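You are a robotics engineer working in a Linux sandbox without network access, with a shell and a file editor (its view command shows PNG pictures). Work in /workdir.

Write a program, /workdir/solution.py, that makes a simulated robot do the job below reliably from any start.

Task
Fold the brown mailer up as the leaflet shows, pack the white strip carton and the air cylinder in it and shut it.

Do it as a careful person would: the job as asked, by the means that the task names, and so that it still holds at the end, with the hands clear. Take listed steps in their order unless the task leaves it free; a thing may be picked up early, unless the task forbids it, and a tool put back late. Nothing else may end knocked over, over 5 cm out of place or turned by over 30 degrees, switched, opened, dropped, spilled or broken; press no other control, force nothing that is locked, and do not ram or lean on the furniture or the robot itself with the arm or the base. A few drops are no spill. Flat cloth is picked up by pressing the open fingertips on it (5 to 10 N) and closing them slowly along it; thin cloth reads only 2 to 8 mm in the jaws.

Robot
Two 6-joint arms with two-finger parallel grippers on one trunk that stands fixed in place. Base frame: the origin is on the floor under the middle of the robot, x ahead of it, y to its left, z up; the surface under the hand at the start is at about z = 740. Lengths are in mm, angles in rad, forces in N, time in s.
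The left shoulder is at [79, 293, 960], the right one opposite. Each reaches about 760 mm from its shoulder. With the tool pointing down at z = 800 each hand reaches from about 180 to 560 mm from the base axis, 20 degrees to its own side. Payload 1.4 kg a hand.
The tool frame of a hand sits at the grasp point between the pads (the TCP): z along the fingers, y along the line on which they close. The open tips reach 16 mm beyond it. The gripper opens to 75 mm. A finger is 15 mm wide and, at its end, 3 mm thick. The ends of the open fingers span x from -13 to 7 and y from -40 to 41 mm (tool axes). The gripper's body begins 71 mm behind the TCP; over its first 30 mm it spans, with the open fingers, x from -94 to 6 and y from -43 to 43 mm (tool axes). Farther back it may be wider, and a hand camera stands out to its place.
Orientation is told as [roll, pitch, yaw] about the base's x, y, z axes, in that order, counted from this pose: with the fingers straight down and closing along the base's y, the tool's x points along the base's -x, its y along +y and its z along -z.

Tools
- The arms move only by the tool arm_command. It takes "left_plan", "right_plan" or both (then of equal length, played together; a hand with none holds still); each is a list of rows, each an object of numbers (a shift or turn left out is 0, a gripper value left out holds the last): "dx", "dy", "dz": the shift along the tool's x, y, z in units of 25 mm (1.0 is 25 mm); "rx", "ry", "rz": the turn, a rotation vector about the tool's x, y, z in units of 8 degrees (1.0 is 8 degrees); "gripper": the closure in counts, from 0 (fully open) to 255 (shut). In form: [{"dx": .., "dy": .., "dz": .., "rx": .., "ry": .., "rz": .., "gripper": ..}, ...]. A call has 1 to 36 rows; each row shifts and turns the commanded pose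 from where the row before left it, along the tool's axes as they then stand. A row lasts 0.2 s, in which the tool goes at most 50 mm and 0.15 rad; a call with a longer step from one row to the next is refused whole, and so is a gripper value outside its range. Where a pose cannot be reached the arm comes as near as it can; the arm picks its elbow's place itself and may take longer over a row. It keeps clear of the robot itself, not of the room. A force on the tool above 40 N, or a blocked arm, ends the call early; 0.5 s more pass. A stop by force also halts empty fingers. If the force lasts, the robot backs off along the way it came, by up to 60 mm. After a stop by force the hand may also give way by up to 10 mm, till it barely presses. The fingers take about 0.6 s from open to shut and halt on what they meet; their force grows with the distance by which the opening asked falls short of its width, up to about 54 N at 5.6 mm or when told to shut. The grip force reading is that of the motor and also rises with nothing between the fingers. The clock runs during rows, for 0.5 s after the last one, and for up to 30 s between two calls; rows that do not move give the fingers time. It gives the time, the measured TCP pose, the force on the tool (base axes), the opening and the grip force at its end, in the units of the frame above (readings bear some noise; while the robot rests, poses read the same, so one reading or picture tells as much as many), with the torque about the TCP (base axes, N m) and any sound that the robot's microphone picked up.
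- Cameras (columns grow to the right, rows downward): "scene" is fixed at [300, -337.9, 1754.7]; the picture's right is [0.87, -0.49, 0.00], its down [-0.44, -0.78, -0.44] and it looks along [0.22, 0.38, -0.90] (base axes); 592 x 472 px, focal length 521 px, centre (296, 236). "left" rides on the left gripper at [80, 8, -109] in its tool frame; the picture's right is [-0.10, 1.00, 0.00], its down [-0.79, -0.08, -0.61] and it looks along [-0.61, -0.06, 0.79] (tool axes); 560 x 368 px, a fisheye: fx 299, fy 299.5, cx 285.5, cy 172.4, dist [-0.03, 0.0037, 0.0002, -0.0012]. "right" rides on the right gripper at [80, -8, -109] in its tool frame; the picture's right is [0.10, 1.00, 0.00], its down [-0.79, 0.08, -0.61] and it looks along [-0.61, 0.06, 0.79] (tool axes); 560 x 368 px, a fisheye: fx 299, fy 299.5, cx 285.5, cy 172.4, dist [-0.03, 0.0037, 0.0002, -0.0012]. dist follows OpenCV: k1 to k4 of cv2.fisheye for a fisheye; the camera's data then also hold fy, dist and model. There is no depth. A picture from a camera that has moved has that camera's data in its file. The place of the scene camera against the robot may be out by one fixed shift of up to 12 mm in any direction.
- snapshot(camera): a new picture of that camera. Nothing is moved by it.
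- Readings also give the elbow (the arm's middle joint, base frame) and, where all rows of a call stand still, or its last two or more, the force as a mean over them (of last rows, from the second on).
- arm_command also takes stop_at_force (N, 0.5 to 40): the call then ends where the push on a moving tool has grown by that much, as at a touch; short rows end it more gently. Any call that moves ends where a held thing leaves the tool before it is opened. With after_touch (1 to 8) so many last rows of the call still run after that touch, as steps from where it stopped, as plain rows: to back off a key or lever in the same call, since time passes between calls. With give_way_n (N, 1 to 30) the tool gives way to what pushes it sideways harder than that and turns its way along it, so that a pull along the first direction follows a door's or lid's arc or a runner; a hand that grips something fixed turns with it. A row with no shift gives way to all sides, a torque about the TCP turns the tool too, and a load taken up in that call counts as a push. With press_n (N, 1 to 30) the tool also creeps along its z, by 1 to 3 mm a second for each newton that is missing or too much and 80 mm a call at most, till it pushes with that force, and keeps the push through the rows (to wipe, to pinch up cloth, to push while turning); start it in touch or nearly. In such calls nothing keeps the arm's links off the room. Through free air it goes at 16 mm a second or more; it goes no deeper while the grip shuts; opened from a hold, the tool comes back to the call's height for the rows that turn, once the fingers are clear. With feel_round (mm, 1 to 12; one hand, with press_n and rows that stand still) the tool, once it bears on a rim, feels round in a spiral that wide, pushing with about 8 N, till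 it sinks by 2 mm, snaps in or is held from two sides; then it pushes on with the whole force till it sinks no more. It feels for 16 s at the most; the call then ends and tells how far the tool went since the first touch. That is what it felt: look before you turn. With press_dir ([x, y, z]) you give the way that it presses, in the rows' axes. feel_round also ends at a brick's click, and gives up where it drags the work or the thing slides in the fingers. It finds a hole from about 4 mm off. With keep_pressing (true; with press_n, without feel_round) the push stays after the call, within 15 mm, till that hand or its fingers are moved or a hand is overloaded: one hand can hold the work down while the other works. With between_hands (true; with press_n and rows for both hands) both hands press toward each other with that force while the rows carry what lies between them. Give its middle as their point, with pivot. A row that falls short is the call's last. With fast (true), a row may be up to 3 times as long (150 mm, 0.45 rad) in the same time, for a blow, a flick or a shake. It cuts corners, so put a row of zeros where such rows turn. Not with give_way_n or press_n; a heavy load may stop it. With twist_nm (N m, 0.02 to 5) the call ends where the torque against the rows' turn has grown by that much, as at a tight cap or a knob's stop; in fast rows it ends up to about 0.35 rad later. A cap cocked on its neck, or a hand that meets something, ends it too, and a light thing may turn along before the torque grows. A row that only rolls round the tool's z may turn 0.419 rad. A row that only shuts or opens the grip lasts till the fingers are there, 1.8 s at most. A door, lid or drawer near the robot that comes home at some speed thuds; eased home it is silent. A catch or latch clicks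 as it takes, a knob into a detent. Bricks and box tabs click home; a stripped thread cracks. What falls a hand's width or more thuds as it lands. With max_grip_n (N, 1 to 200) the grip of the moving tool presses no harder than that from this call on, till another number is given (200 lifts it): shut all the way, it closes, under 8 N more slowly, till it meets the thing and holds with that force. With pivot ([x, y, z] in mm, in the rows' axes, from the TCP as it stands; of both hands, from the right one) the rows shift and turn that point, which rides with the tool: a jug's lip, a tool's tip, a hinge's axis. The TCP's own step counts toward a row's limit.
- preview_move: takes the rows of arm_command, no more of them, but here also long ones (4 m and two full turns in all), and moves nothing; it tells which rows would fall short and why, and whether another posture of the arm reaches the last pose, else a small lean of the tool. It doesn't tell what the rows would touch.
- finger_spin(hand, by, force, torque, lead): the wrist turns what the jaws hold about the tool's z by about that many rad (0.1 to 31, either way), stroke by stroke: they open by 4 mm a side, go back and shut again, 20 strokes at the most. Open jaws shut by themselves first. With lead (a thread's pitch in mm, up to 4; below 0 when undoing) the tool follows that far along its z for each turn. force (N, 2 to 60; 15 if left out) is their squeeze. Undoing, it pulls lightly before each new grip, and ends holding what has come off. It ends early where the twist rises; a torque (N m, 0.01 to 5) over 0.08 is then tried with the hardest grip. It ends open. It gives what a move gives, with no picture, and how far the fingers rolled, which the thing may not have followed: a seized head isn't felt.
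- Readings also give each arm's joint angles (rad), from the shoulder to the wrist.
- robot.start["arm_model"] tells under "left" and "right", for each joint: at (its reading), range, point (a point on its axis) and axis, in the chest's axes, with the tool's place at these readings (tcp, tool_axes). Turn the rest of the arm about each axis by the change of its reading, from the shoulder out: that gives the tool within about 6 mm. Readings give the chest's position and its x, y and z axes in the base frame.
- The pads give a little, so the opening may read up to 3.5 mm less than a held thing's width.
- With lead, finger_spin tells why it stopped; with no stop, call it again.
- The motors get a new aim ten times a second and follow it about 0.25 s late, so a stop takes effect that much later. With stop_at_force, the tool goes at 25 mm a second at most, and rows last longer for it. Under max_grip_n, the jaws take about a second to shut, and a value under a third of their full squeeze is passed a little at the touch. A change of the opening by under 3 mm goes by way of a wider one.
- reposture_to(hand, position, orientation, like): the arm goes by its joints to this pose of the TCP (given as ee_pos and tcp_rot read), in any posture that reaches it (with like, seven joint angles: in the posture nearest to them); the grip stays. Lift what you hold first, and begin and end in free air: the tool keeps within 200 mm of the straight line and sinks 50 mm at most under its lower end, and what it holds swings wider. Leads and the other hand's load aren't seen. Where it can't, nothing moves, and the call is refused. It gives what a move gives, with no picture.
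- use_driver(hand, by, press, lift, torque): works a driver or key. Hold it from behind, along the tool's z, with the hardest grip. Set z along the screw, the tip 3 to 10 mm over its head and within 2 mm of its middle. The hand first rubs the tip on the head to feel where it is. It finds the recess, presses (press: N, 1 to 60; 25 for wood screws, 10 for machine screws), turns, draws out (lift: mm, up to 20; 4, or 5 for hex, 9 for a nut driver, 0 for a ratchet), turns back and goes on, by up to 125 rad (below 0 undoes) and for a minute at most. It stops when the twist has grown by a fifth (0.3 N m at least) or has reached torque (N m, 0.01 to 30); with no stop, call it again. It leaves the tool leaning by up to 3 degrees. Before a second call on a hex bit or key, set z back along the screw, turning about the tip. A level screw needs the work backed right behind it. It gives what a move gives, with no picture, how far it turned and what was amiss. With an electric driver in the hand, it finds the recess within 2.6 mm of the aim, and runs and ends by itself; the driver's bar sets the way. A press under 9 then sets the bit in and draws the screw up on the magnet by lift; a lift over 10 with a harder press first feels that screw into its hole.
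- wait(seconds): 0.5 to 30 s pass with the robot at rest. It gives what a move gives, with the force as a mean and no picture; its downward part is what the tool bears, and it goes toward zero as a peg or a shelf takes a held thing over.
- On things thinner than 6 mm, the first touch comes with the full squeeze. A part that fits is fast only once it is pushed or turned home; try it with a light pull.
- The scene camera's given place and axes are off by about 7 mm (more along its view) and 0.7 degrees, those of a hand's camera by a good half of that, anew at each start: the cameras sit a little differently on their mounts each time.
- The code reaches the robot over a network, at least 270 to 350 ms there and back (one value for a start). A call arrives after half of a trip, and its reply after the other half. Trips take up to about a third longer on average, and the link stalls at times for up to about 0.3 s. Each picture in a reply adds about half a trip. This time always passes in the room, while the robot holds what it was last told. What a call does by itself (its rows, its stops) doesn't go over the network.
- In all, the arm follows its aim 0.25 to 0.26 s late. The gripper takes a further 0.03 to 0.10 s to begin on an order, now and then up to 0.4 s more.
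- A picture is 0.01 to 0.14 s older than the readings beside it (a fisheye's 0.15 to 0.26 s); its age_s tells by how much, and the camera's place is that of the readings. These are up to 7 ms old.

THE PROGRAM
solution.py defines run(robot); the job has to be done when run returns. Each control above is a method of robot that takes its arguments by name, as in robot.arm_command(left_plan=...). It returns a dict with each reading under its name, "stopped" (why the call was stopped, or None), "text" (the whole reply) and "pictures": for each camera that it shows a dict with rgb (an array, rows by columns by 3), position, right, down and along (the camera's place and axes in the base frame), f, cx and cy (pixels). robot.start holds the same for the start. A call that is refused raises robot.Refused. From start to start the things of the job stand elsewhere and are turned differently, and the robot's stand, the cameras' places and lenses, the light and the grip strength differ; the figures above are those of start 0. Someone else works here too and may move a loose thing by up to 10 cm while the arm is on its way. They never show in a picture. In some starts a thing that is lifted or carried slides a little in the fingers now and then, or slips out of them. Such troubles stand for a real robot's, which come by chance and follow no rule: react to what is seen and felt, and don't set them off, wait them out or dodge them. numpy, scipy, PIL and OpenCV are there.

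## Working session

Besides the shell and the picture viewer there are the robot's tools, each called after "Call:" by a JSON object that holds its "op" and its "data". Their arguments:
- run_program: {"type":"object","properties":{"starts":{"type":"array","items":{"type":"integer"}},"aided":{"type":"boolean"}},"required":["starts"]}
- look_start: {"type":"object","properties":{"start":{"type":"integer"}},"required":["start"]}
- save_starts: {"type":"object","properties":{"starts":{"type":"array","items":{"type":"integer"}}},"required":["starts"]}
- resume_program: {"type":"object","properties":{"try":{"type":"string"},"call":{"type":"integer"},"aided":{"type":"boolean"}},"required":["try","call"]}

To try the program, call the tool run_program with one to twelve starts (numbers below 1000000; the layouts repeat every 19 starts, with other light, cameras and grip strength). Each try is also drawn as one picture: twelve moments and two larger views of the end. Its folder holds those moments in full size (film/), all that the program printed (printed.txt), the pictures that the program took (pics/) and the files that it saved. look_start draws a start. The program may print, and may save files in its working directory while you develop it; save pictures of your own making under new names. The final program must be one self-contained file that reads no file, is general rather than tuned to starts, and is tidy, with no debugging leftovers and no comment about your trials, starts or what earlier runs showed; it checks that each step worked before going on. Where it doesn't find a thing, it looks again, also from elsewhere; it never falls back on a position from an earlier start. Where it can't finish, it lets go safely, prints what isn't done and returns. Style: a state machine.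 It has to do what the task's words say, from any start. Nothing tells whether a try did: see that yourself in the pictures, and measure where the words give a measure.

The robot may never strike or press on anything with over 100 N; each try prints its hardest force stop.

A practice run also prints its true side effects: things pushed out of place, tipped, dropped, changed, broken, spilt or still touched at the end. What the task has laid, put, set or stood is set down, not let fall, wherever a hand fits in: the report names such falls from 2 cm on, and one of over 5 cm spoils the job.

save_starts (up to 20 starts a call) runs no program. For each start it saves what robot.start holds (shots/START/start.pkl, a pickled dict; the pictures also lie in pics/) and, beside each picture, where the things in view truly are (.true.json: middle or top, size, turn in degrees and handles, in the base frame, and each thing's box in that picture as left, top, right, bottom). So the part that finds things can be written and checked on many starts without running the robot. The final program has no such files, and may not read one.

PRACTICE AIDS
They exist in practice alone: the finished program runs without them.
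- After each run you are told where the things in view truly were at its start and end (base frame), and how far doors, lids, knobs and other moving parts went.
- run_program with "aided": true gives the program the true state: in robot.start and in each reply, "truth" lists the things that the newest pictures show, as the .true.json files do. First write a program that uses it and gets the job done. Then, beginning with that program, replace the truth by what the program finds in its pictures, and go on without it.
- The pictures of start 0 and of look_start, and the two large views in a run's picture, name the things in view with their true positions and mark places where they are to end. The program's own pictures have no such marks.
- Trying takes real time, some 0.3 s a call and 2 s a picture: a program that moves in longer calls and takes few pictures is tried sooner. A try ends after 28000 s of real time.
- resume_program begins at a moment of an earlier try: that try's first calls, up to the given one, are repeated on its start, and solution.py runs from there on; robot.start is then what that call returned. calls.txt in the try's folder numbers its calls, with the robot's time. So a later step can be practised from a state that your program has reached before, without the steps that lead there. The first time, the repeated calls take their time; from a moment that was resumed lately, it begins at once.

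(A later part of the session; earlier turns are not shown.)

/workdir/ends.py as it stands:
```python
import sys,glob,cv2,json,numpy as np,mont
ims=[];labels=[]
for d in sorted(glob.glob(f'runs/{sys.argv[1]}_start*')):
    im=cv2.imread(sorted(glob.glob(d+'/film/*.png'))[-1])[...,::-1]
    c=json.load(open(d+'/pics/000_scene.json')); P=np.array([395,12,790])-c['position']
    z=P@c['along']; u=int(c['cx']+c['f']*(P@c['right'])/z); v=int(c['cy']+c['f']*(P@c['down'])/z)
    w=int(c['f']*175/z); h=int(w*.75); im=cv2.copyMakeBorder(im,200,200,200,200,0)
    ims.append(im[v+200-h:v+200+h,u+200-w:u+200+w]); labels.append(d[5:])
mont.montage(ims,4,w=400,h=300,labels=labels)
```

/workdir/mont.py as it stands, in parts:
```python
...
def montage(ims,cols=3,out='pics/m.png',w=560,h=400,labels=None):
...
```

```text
truly, parts that move: brown mailer left back ear turns from 90 (shut) to 0 (open) degrees: 0 at the start, -7.5 to 139.6 on the way, 89.5 at the end; brown mailer left inner wall turns from 90 (shut) to 0 (open) degrees: 0 at the start, 0 to 127.9 on the way, 101.1 at the end; brown mailer left wall top turns from 90 (shut) to 0 (open) degrees: 0 at the start, 0 to 80.2 on the way, 78.1 at the end; brown mailer left outer wall turns from 90 (shut) to 0 (open) degrees: -0 at the start, -0 to 90.5 on the way, 89.6 at the end; brown mailer left lid wing turns from 90 (shut) to 0 (open) degrees: 0 at the start, 0 to 149.6 on the way, 89.1 at the end; brown mailer left front ear turns from 90 (shut) to 0 (open) degrees: -0 at the start, -5.5 to 147.5 on the way, 89.5 at the end; brown mailer back wall turns from 90 (shut) to 0 (open) degrees: -0 at the start, -0 to 138.5 on the way, 88 at the end; brown mailer lid turns from 90 (shut) to 0 (open) degrees: -0 at the start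, -0 to 94.4 on the way, 94.3 at the end
roll_side right: the tabs did not click
The mailer is packed and shut.

start 269: the program ran to its end; ended at 1062 s after 431 calls; force stops 0; side effects: none; picture: runs/073_start269/film.png
truly, at the start (base frame, mm): brown mailer middle [325.0, 156.0, 741.0], turned -118.0 degrees; white strip carton middle [496.0, -216.0, 750.0], turned -76.0 degrees; brown mailer inside top [329.0, 154.0, 743.0], turned -118.0 degrees; air cylinder middle [275.0, 361.0, 751.0], turned -19.0 degrees; red plug gauge middle [432.0, -408.0, 782.0], turned -90.0 degrees; brown mailer left front ear middle [306.0, 309.0, 741.0], turned to -0.0 degrees (shut 90.0, open 0.0); brown mailer left wall top middle [405.0, 306.0, 741.0], turned to -0.0 degrees (shut 90.0, open 0.0); brown mailer left outer wall middle [389.0, 275.0, 741.0], turned to -0.0 degrees (shut 90.0, open 0.0); green plug gauge middle [432.0, -478.0, 782.0], turned -90.0 degrees; brown mailer left inner wall middle [421.0, 336.0, 741.0], turned to -0.0 degrees (shut 90.0, open 0.0); brown mailer front wall middle [245.0, 199.0, 742.0], turned to 0.0 degrees (shut 90.0, open 0.0); brown mailer left back ear middle [463.0, 226.0, 741.0], turned to 0.0 degrees (shut 90.0, open 0.0); yellow oil bottle middle [462.0, -552.0, 790.0], turned -90.0 degrees; brown mailer back wall middle [405.0, 114.0, 741.0], turned to -0.0 degrees (shut 90.0, open 0.0); brown mailer left lid wing middle [538.0, 173.0, 741.0], turned to 0.0 degrees (shut 90.0, open 0.0); brown mailer right front ear middle [187.0, 87.0, 741.0], turned to -0.0 degrees (shut 90.0, open 0.0)
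truly, at the end (base frame, mm): brown mailer middle [397.0, 13.0, 741.0], turned -92.0 degrees; green plug gauge middle [432.0, -478.0, 782.0], turned -90.0 degrees; leaflet middle [245.0, 661.0, 873.0], turned 180.0 degrees; yellow oil bottle middle [462.0, -552.0, 790.0], turned -90.0 degrees; red plug gauge middle [432.0, -408.0, 782.0], turned -90.0 degrees; brown mailer left wall top middle [400.0, 113.0, 805.0], turned to 78.2 degrees (shut 90.0, open 0.0); brown mailer left front ear middle [364.0, 114.0, 775.0], turned to 89.6 degrees (shut 90.0, open 0.0); brown mailer left outer wall middle [400.0, 117.0, 773.0], turned to 89.6 degrees (shut 90.0, open 0.0); brown mailer left inner wall middle [400.0, 109.0, 775.0], turned to 101.0 degrees (shut 90.0, open 0.0)
truly, parts that move: brown mailer left front ear turns from 90 (shut) to 0 (open) degrees: -0 at the start, -5.7 to 150 on the way, 89.6 at the end; brown mailer left wall top turns from 90 (shut) to 0 (open) degrees: -0 at the start, -0.4 to 80.2 on the way, 78.2 at the end; brown mailer left outer wall turns from 90 (shut) to 0 (open) degrees: -0 at the start, -0 to 90.6 on the way, 89.6 at the end; brown mailer left inner wall turns from 90 (shut) to 0 (open) degrees: -0 at the start, -0.5 to 131.6 on the way, 101 at the end; brown mailer front wall turns from 90 (shut) to 0 (open) degrees: 0 at the start, 0 to 137.6 on the way, 83.4 at the end; brown mailer left back ear turns from 90 (shut) to 0 (open) degrees: 0 at the start, -7.7 to 148.3 on the way, 89.5 at the end; brown mailer back wall turns from 90 (shut) to 0 (open) degrees: -0 at the start, -0.1 to 138.6 on the way, 87.5 at the end; brown mailer left lid wing turns from 90 (shut) to 0 (open) degrees: 0 at the start, -0.1 to 146.5 on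 the way, 89.1 at the end
The mailer is packed and shut.

start 270: the program ran to its end; ended at 988 s after 421 calls; force stops 0; side effects: none; picture: runs/073_start270/film.png
truly, at the start (base frame, mm): brown mailer middle [255.0, -80.0, 742.0], turned -103.0 degrees; white strip carton middle [517.0, -266.0, 752.0], turned -74.0 degrees; brown mailer inside top [259.0, -81.0, 743.0], turned -103.0 degrees; air cylinder middle [358.0, 289.0, 749.0], turned -55.0 degrees; green plug gauge middle [382.0, -528.0, 782.0], turned -90.0 degrees; red plug gauge middle [382.0, -458.0, 782.0], turned -90.0 degrees; brown mailer left wall top middle [295.0, 86.0, 742.0], turned to -0.0 degrees (shut 90.0, open 0.0); brown mailer left outer wall middle [287.0, 52.0, 742.0], turned to -0.0 degrees (shut 90.0, open 0.0); brown mailer left inner wall middle [303.0, 119.0, 742.0], turned to -0.0 degrees (shut 90.0, open 0.0); brown mailer left front ear middle [198.0, 64.0, 742.0], turned to -0.0 degrees (shut 90.0, open 0.0); yellow oil bottle middle [412.0, -602.0, 790.0], turned -90.0 degrees; brown mailer left back ear middle [371.0, 22.0, 742.0], turned to 0.0 degrees (shut 90.0, open 0.0); brown mailer front wall middle [167.0, -59.0, 742.0], turned to -0.0 degrees (shut 90.0, open 0.0); brown mailer right inner wall middle [208.0, -278.0, 742.0], turned to -0.0 degrees (shut 90.0, open 0.0); brown mailer back wall middle [343.0, -101.0, 742.0], turned to -0.0 degrees (shut 90.0, open 0.0); brown mailer left lid wing middle [457.0, -9.0, 741.0], turned to 0.0 degrees (shut 90.0, open 0.0)
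truly, at the end (base frame, mm): brown mailer middle [384.0, 3.0, 741.0], turned -91.0 degrees; leaflet middle [195.0, 611.0, 873.0], turned 180.0 degrees; green plug gauge middle [382.0, -528.0, 782.0], turned -90.0 degrees; red plug gauge middle [382.0, -458.0, 782.0], turned -90.0 degrees; yellow oil bottle middle [412.0, -602.0, 790.0], turned -90.0 degrees; brown mailer left wall top middle [386.0, 103.0, 805.0], turned to 79.8 degrees (shut 90.0, open 0.0); brown mailer left front ear middle [350.0, 104.0, 774.0], turned to 89.6 degrees (shut 90.0, open 0.0); brown mailer left outer wall middle [386.0, 107.0, 773.0], turned to 89.6 degrees (shut 90.0, open 0.0); brown mailer left inner wall middle [386.0, 99.0, 775.0], turned to 99.4 degrees (shut 90.0, open 0.0)
truly, parts that move: brown mailer left wall top turns from 90 (shut) to 0 (open) degrees: -0 at the start, -0 to 80.5 on the way, 79.8 at the end; brown mailer left outer wall turns from 90 (shut) to 0 (open) degrees: -0 at the start, -0 to 90.5 on the way, 89.6 at the end; brown mailer left inner wall turns from 90 (shut) to 0 (open) degrees: -0 at the start, -0 to 130 on the way, 99.4 at the end; brown mailer left front ear turns from 90 (shut) to 0 (open) degrees: -0 at the start, -5.6 to 148 on the way, 89.6 at the end; brown mailer left back ear turns from 90 (shut) to 0 (open) degrees: 0 at the start, -7.8 to 146.3 on the way, 89.5 at the end; brown mailer front wall turns from 90 (shut) to 0 (open) degrees: -0 at the start, -0 to 137.5 on the way, 83.5 at the end; brown mailer right inner wall turns from 90 (shut) to 0 (open) degrees: -0 at the start, -0.1 to 134.4 on the way, 100.8 at the end; brown mailer back wall turns from 90 (shut) to 0 (open) degrees: -0 at the start, -0 to 138.6 on the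 way, 87 at the end
The mailer is packed and shut.

start 271: the program ran to its end; ended at 1038 s after 436 calls; force stops 0; side effects: none; picture: runs/073_start271/film.png
truly, at the start (base frame, mm): brown mailer middle [429.0, -18.0, 742.0], turned -124.0 degrees; white strip carton middle [568.0, -300.0, 752.0], turned 80.0 degrees; brown mailer inside top [432.0, -20.0, 743.0], turned -124.0 degrees; air cylinder middle [364.0, 274.0, 749.0], turned 88.0 degrees; brown mailer left front ear middle [426.0, 137.0, 742.0], turned to -0.0 degrees (shut 90.0, open 0.0); brown mailer front wall middle [354.0, 33.0, 742.0], turned to 0.0 degrees (shut 90.0, open 0.0); brown mailer left outer wall middle [505.0, 94.0, 742.0], turned to -0.0 degrees (shut 90.0, open 0.0); brown mailer left wall top middle [524.0, 122.0, 742.0], turned to -0.0 degrees (shut 90.0, open 0.0); green plug gauge middle [532.0, -578.0, 782.0], turned -90.0 degrees; red plug gauge middle [532.0, -508.0, 782.0], turned -90.0 degrees; brown mailer left inner wall middle [544.0, 151.0, 742.0], turned to -0.0 degrees (shut 90.0, open 0.0); yellow oil bottle middle [562.0, -652.0, 790.0], turned -90.0 degrees; brown mailer left back ear middle [573.0, 36.0, 742.0], turned to 0.0 degrees (shut 90.0, open 0.0); brown mailer right front ear middle [284.0, -72.0, 741.0], turned to 0.0 degrees (shut 90.0, open 0.0); brown mailer back wall middle [503.0, -69.0, 742.0], turned to -0.0 degrees (shut 90.0, open 0.0); brown mailer right outer wall middle [353.0, -129.0, 741.0], turned to 0.0 degrees (shut 90.0, open 0.0)
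truly, at the end (base frame, mm): brown mailer middle [402.0, 9.0, 741.0], turned -90.0 degrees; leaflet middle [345.0, 561.0, 873.0], turned 180.0 degrees; brown mailer left wall top middle [402.0, 109.0, 805.0], turned to 78.3 degrees (shut 90.0, open 0.0); red plug gauge middle [532.0, -508.0, 782.0], turned -90.0 degrees; green plug gauge middle [532.0, -578.0, 782.0], turned -90.0 degrees; brown mailer left front ear middle [365.0, 109.0, 775.0], turned to 89.6 degrees (shut 90.0, open 0.0); brown mailer left outer wall middle [402.0, 112.0, 773.0], turned to 89.6 degrees (shut 90.0, open 0.0); brown mailer left inner wall middle [402.0, 105.0, 775.0], turned to 100.9 degrees (shut 90.0, open 0.0)
truly, parts that move: brown mailer left front ear turns from 90 (shut) to 0 (open) degrees: -0 at the start, -6.6 to 149.8 on the way, 89.6 at the end; brown mailer front wall turns from 90 (shut) to 0 (open) degrees: 0 at the start, 0 to 138 on the way, 83.4 at the end; brown mailer left outer wall turns from 90 (shut) to 0 (open) degrees: -0 at the start, -0.8 to 90.7 on the way, 89.6 at the end; brown mailer left wall top turns from 90 (shut) to 0 (open) degrees: -0 at the start, -0 to 80.2 on the way, 78.3 at the end; brown mailer left inner wall turns from 90 (shut) to 0 (open) degrees: -0 at the start, -0 to 129.9 on the way, 100.9 at the end; brown mailer left back ear turns from 90 (shut) to 0 (open) degrees: 0 at the start, -6.5 to 149.5 on the way, 89.5 at the end; brown mailer right front ear turns from 90 (shut) to 0 (open) degrees: 0 at the start, -6.6 to 144 on the way, 89.6 at the end; brown mailer back wall turns from 90 (shut) to 0 (open) degrees: -0 at the start, -0 to 138 on the way, 88 at the end
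The mailer is packed and shut.

start 272: the program ran to its end; ended at 1020 s after 432 calls; force stops 0; side effects: none; picture: runs/073_start272/film.png
truly, at the start (base frame, mm): brown mailer middle [302.0, 124.0, 742.0], turned -57.0 degrees; white strip carton middle [429.0, -245.0, 750.0], turned -133.0 degrees; brown mailer inside top [305.0, 126.0, 743.0], turned -57.0 degrees; air cylinder middle [419.0, 320.0, 752.0], turned -64.0 degrees; leaflet middle [245.0, 661.0, 873.0], turned 180.0 degrees; brown mailer right front ear middle [297.0, -30.0, 742.0], turned to -0.0 degrees (shut 90.0, open 0.0); brown mailer right outer wall middle [376.0, 11.0, 742.0], turned to -0.0 degrees (shut 90.0, open 0.0); brown mailer right wall top middle [396.0, -18.0, 742.0], turned to -0.0 degrees (shut 90.0, open 0.0); brown mailer front wall middle [227.0, 74.0, 742.0], turned to 0.0 degrees (shut 90.0, open 0.0); brown mailer right inner wall middle [415.0, -46.0, 742.0], turned to -0.0 degrees (shut 90.0, open 0.0); brown mailer left inner wall middle [190.0, 295.0, 742.0], turned to -0.0 degrees (shut 90.0, open 0.0); brown mailer left wall top middle [209.0, 266.0, 742.0], turned to -0.0 degrees (shut 90.0, open 0.0); brown mailer left back ear middle [307.0, 279.0, 742.0], turned to 0.0 degrees (shut 90.0, open 0.0); brown mailer left lid wing middle [389.0, 320.0, 741.0], turned to -0.0 degrees (shut 90.0, open 0.0); brown mailer right back ear middle [446.0, 68.0, 742.0], turned to -0.0 degrees (shut 90.0, open 0.0); brown mailer left outer wall middle [228.0, 237.0, 742.0], turned to 0.0 degrees (shut 90.0, open 0.0)
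truly, at the end (base frame, mm): brown mailer middle [402.0, 16.0, 741.0], turned -91.0 degrees; green plug gauge middle [432.0, -478.0, 782.0], turned -90.0 degrees; leaflet middle [245.0, 661.0, 873.0], turned 180.0 degrees; yellow oil bottle middle [462.0, -552.0, 790.0], turned -90.0 degrees; red plug gauge middle [432.0, -408.0, 782.0], turned -90.0 degrees; brown mailer left wall top middle [404.0, 116.0, 805.0], turned to 79.5 degrees (shut 90.0, open 0.0); brown mailer left front ear middle [367.0, 117.0, 774.0], turned to 89.7 degrees (shut 90.0, open 0.0); brown mailer left outer wall middle [404.0, 120.0, 773.0], turned to 89.6 degrees (shut 90.0, open 0.0); brown mailer left inner wall middle [404.0, 112.0, 775.0], turned to 99.7 degrees (shut 90.0, open 0.0)
truly, parts that move: brown mailer right front ear turns from 90 (shut) to 0 (open) degrees: -0 at the start, -9.8 to 145 on the way, 89.5 at the end; brown mailer right outer wall turns from 90 (shut) to 0 (open) degrees: -0 at the start, -0 to 90.5 on the way, 89.6 at the end; brown mailer right wall top turns from 90 (shut) to 0 (open) degrees: -0 at the start, -0 to 80.7 on the way, 78.7 at the end; brown mailer front wall turns from 90 (shut) to 0 (open) degrees: 0 at the start, 0 to 139.6 on the way, 83.4 at the end; brown mailer right inner wall turns from 90 (shut) to 0 (open) degrees: -0 at the start, -0 to 135 on the way, 100.5 at the end; brown mailer left inner wall turns from 90 (shut) to 0 (open) degrees: -0 at the start, -0.6 to 130.3 on the way, 99.7 at the end; brown mailer left wall top turns from 90 (shut) to 0 (open) degrees: -0 at the start, -0.4 to 81.8 on the way, 79.5 at the end; brown mailer left back ear turns from 90 (shut) to 0 (open) degrees: 0 at the start, -9 to 150.6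 on the way, 89.5 at the end
The mailer is packed and shut.

start 273: the program ran to its end; ended at 1111 s after 459 calls; force stops 0; side effects: none; picture: runs/073_start273/film.png
truly, at the start (base frame, mm): brown mailer middle [337.0, 41.0, 741.0], turned -116.0 degrees; white strip carton middle [551.0, -316.0, 750.0], turned -77.0 degrees; brown mailer inside top [341.0, 40.0, 743.0], turned -116.0 degrees; air cylinder middle [547.0, 252.0, 749.0], turned 75.0 degrees; leaflet middle [245.0, 561.0, 873.0], turned 180.0 degrees; red plug gauge middle [432.0, -508.0, 782.0], turned -90.0 degrees; green plug gauge middle [432.0, -578.0, 782.0], turned -90.0 degrees; yellow oil bottle middle [462.0, -652.0, 790.0], turned -90.0 degrees; brown mailer left inner wall middle [426.0, 225.0, 741.0], turned to 0.0 degrees (shut 90.0, open 0.0); tabbed strip middle [462.0, 841.0, 770.0], turned -90.0 degrees; brown mailer left front ear middle [312.0, 194.0, 741.0], turned to -0.0 degrees (shut 90.0, open 0.0); brown mailer left wall top middle [411.0, 195.0, 741.0], turned to 0.0 degrees (shut 90.0, open 0.0); tabbed strip middle [495.0, 841.0, 770.0], turned -90.0 degrees; tabbed strip middle [528.0, 841.0, 770.0], turned -90.0 degrees; brown mailer left outer wall middle [396.0, 163.0, 741.0], turned to -0.0 degrees (shut 90.0, open 0.0); tabbed strip middle [561.0, 841.0, 770.0], turned -90.0 degrees
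truly, at the end (base frame, mm): brown mailer middle [405.0, 24.0, 741.0], turned -91.0 degrees; leaflet middle [245.0, 561.0, 873.0], turned 180.0 degrees; red plug gauge middle [432.0, -508.0, 782.0], turned -90.0 degrees; green plug gauge middle [432.0, -578.0, 782.0], turned -90.0 degrees; yellow oil bottle middle [462.0, -652.0, 790.0], turned -90.0 degrees; brown mailer left wall top middle [406.0, 124.0, 805.0], turned to 79.3 degrees (shut 90.0, open 0.0); brown mailer left front ear middle [369.0, 125.0, 774.0], turned to 89.6 degrees (shut 90.0, open 0.0); brown mailer left outer wall middle [406.0, 128.0, 773.0], turned to 89.6 degrees (shut 90.0, open 0.0); brown mailer left inner wall middle [406.0, 120.0, 775.0], turned to 99.9 degrees (shut 90.0, open 0.0)
truly, parts that move: brown mailer left inner wall turns from 90 (shut) to 0 (open) degrees: 0 at the start, 0 to 127 on the way, 99.9 at the end; brown mailer left front ear turns from 90 (shut) to 0 (open) degrees: -0 at the start, -6.8 to 147.7 on the way, 89.6 at the end; brown mailer left wall top turns from 90 (shut) to 0 (open) degrees: 0 at the start, 0 to 80.9 on the way, 79.3 at the end; brown mailer left outer wall turns from 90 (shut) to 0 (open) degrees: -0 at the start, -0 to 90.5 on the way, 89.6 at the end; brown mailer right inner wall turns from 90 (shut) to 0 (open) degrees: 0 at the start, -0.2 to 133.9 on the way, 100.4 at the end; brown mailer right lid wing turns from 90 (shut) to 0 (open) degrees: 0 at the start, 0 to 144.4 on the way, 89.1 at the end; brown mailer left back ear turns from 90 (shut) to 0 (open) degrees: 0 at the start, -7.2 to 150.6 on the way, 89.5 at the end; brown mailer back wall turns from 90 (shut) to 0 (open) degrees: -0 at the start, -0.1 to 138.3 on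 the way, 85.9 at the end
The mailer is packed and shut.
```

```bash
cd /workdir; python3 ends.py 073; python3 - <<'EOF'
from mont import *
ims=[];N=[]
for d in sorted(glob.glob('runs/073_*')):
    num=lambda f:int(os.path.basename(f).split('_')[0])
    R=[num(f) for f in sorted(glob.glob(d+'/pics/*_right.png'))]
    f=[f for f in sorted(glob.glob(d+'/pics/*_left.png')) if num(f)<R[-1]][-1]
    ims.append(cv2.imread(f)[...,::-1]); N.append(d[9:]+' '+os.path.basename(f))
montage(ims,4,'pics/m2.png',440,290,N)
EOF
cmp solution.py runs/073_start273/solution.py && echo same; grep -n -i -E "truth|pickle|open\(|imwrite|start [0-9]|trial|debug" solution.py; awk 'length>120' solution.py | wc -l; grep -n "print(" solution.py
```

```text
same
0
516:def footprint(name, margin=0):
703:            stands = abs(apply(slope @ place, footprint(name))[:, 2].min() - TABLE) < 18
1020:                print(f'{state}: {trouble}')
1025:            print(f'The hands may not be clear: {trouble}')
1026:        print('The mailer is packed and shut.' if state == 'done'
1211:        self.eyes.note_room(ndimage.binary_dilation(view.fill([view.pixels(apply(place, footprint(name, 22)))]),
1239:        return apply(inv(self.box) @ self.items[name], footprint(name))
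1329:        swept = Floor.cells(*[apply(way.T @ inv(start.T) @ self.items[name], footprint(name, 8)) for way in ways])
1378:            if (needed & Floor.cells(apply(self.items[name], footprint(name)))).any():
1404:            close, around = (Floor.cells(apply(spot, footprint(name, margin))) for margin in (6, 20))
```

View /workdir/pics/m.png

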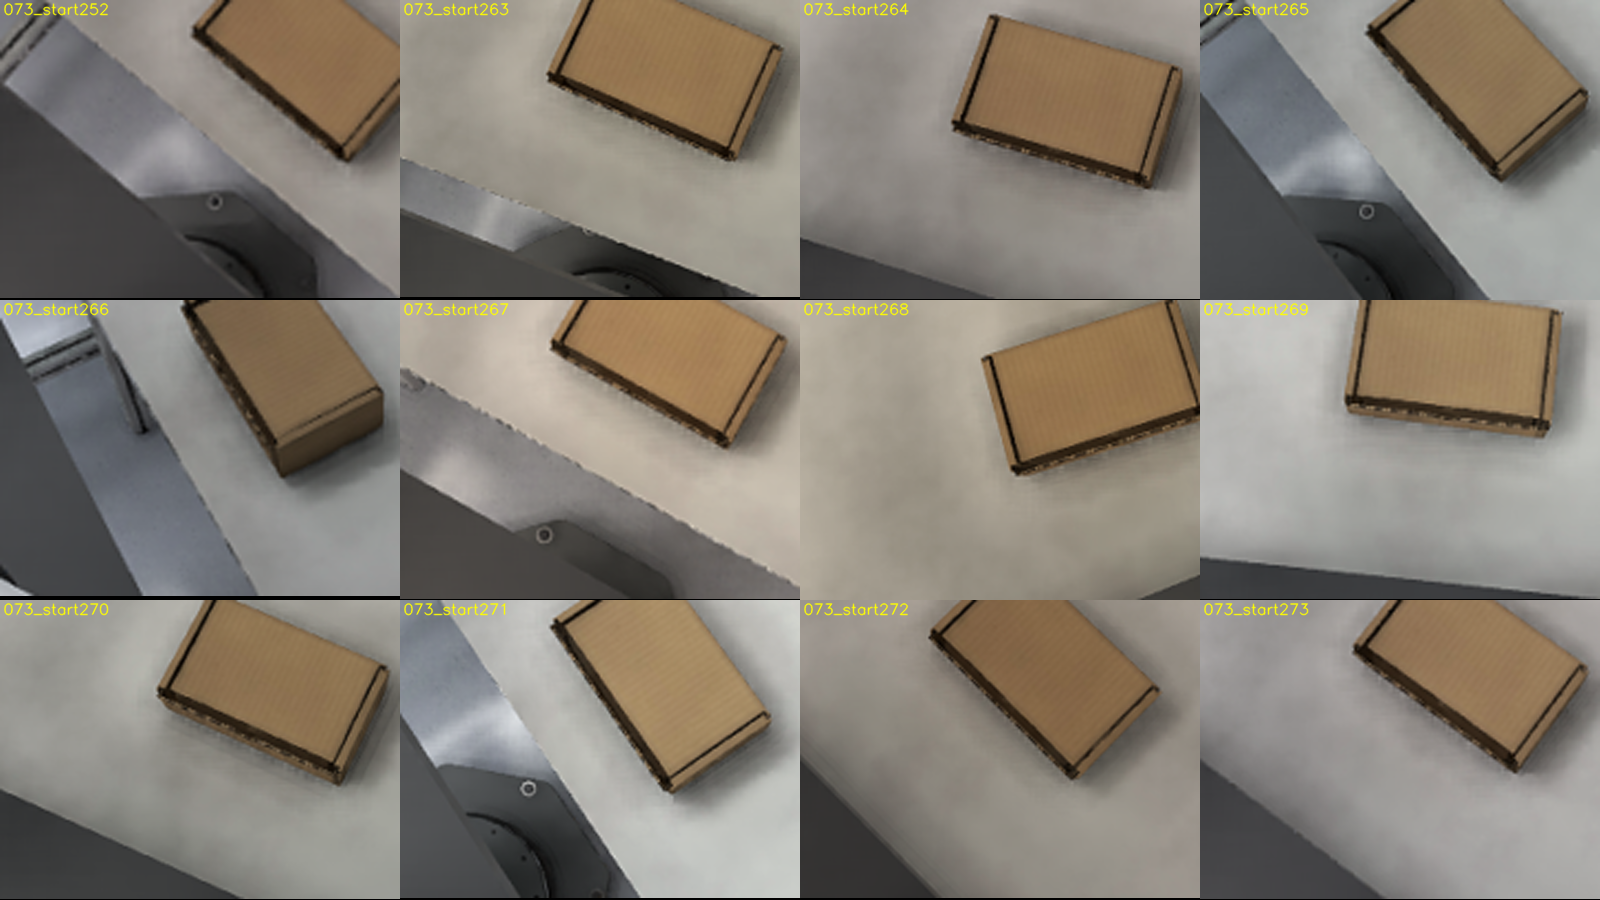

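View /workdir/pics/m2.png

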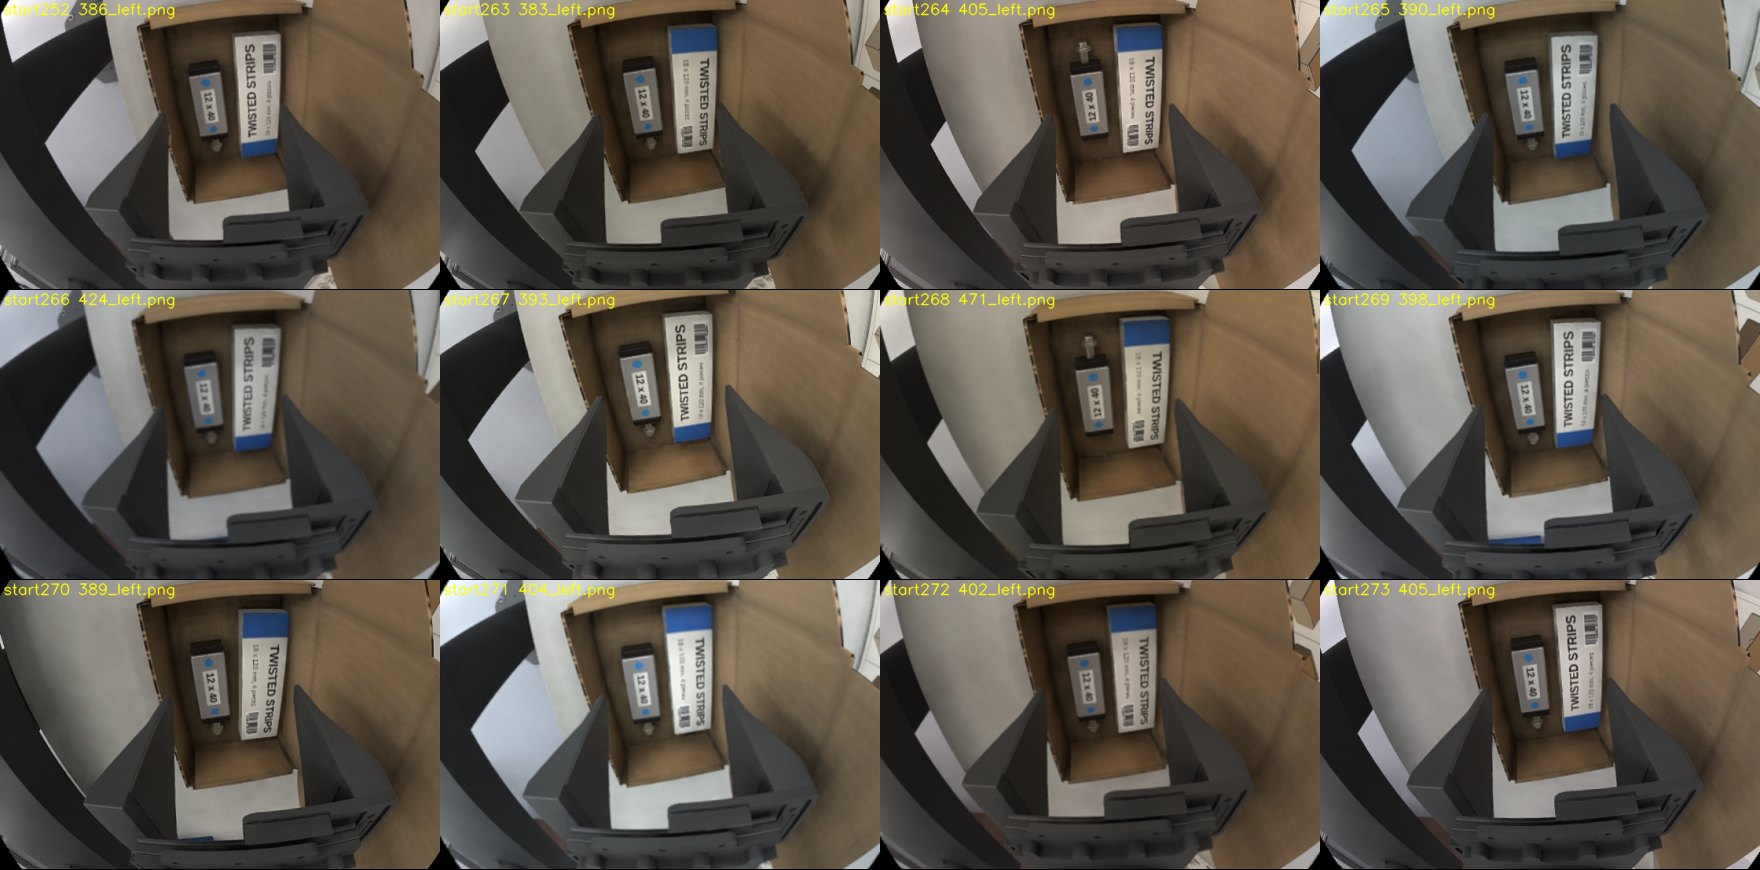

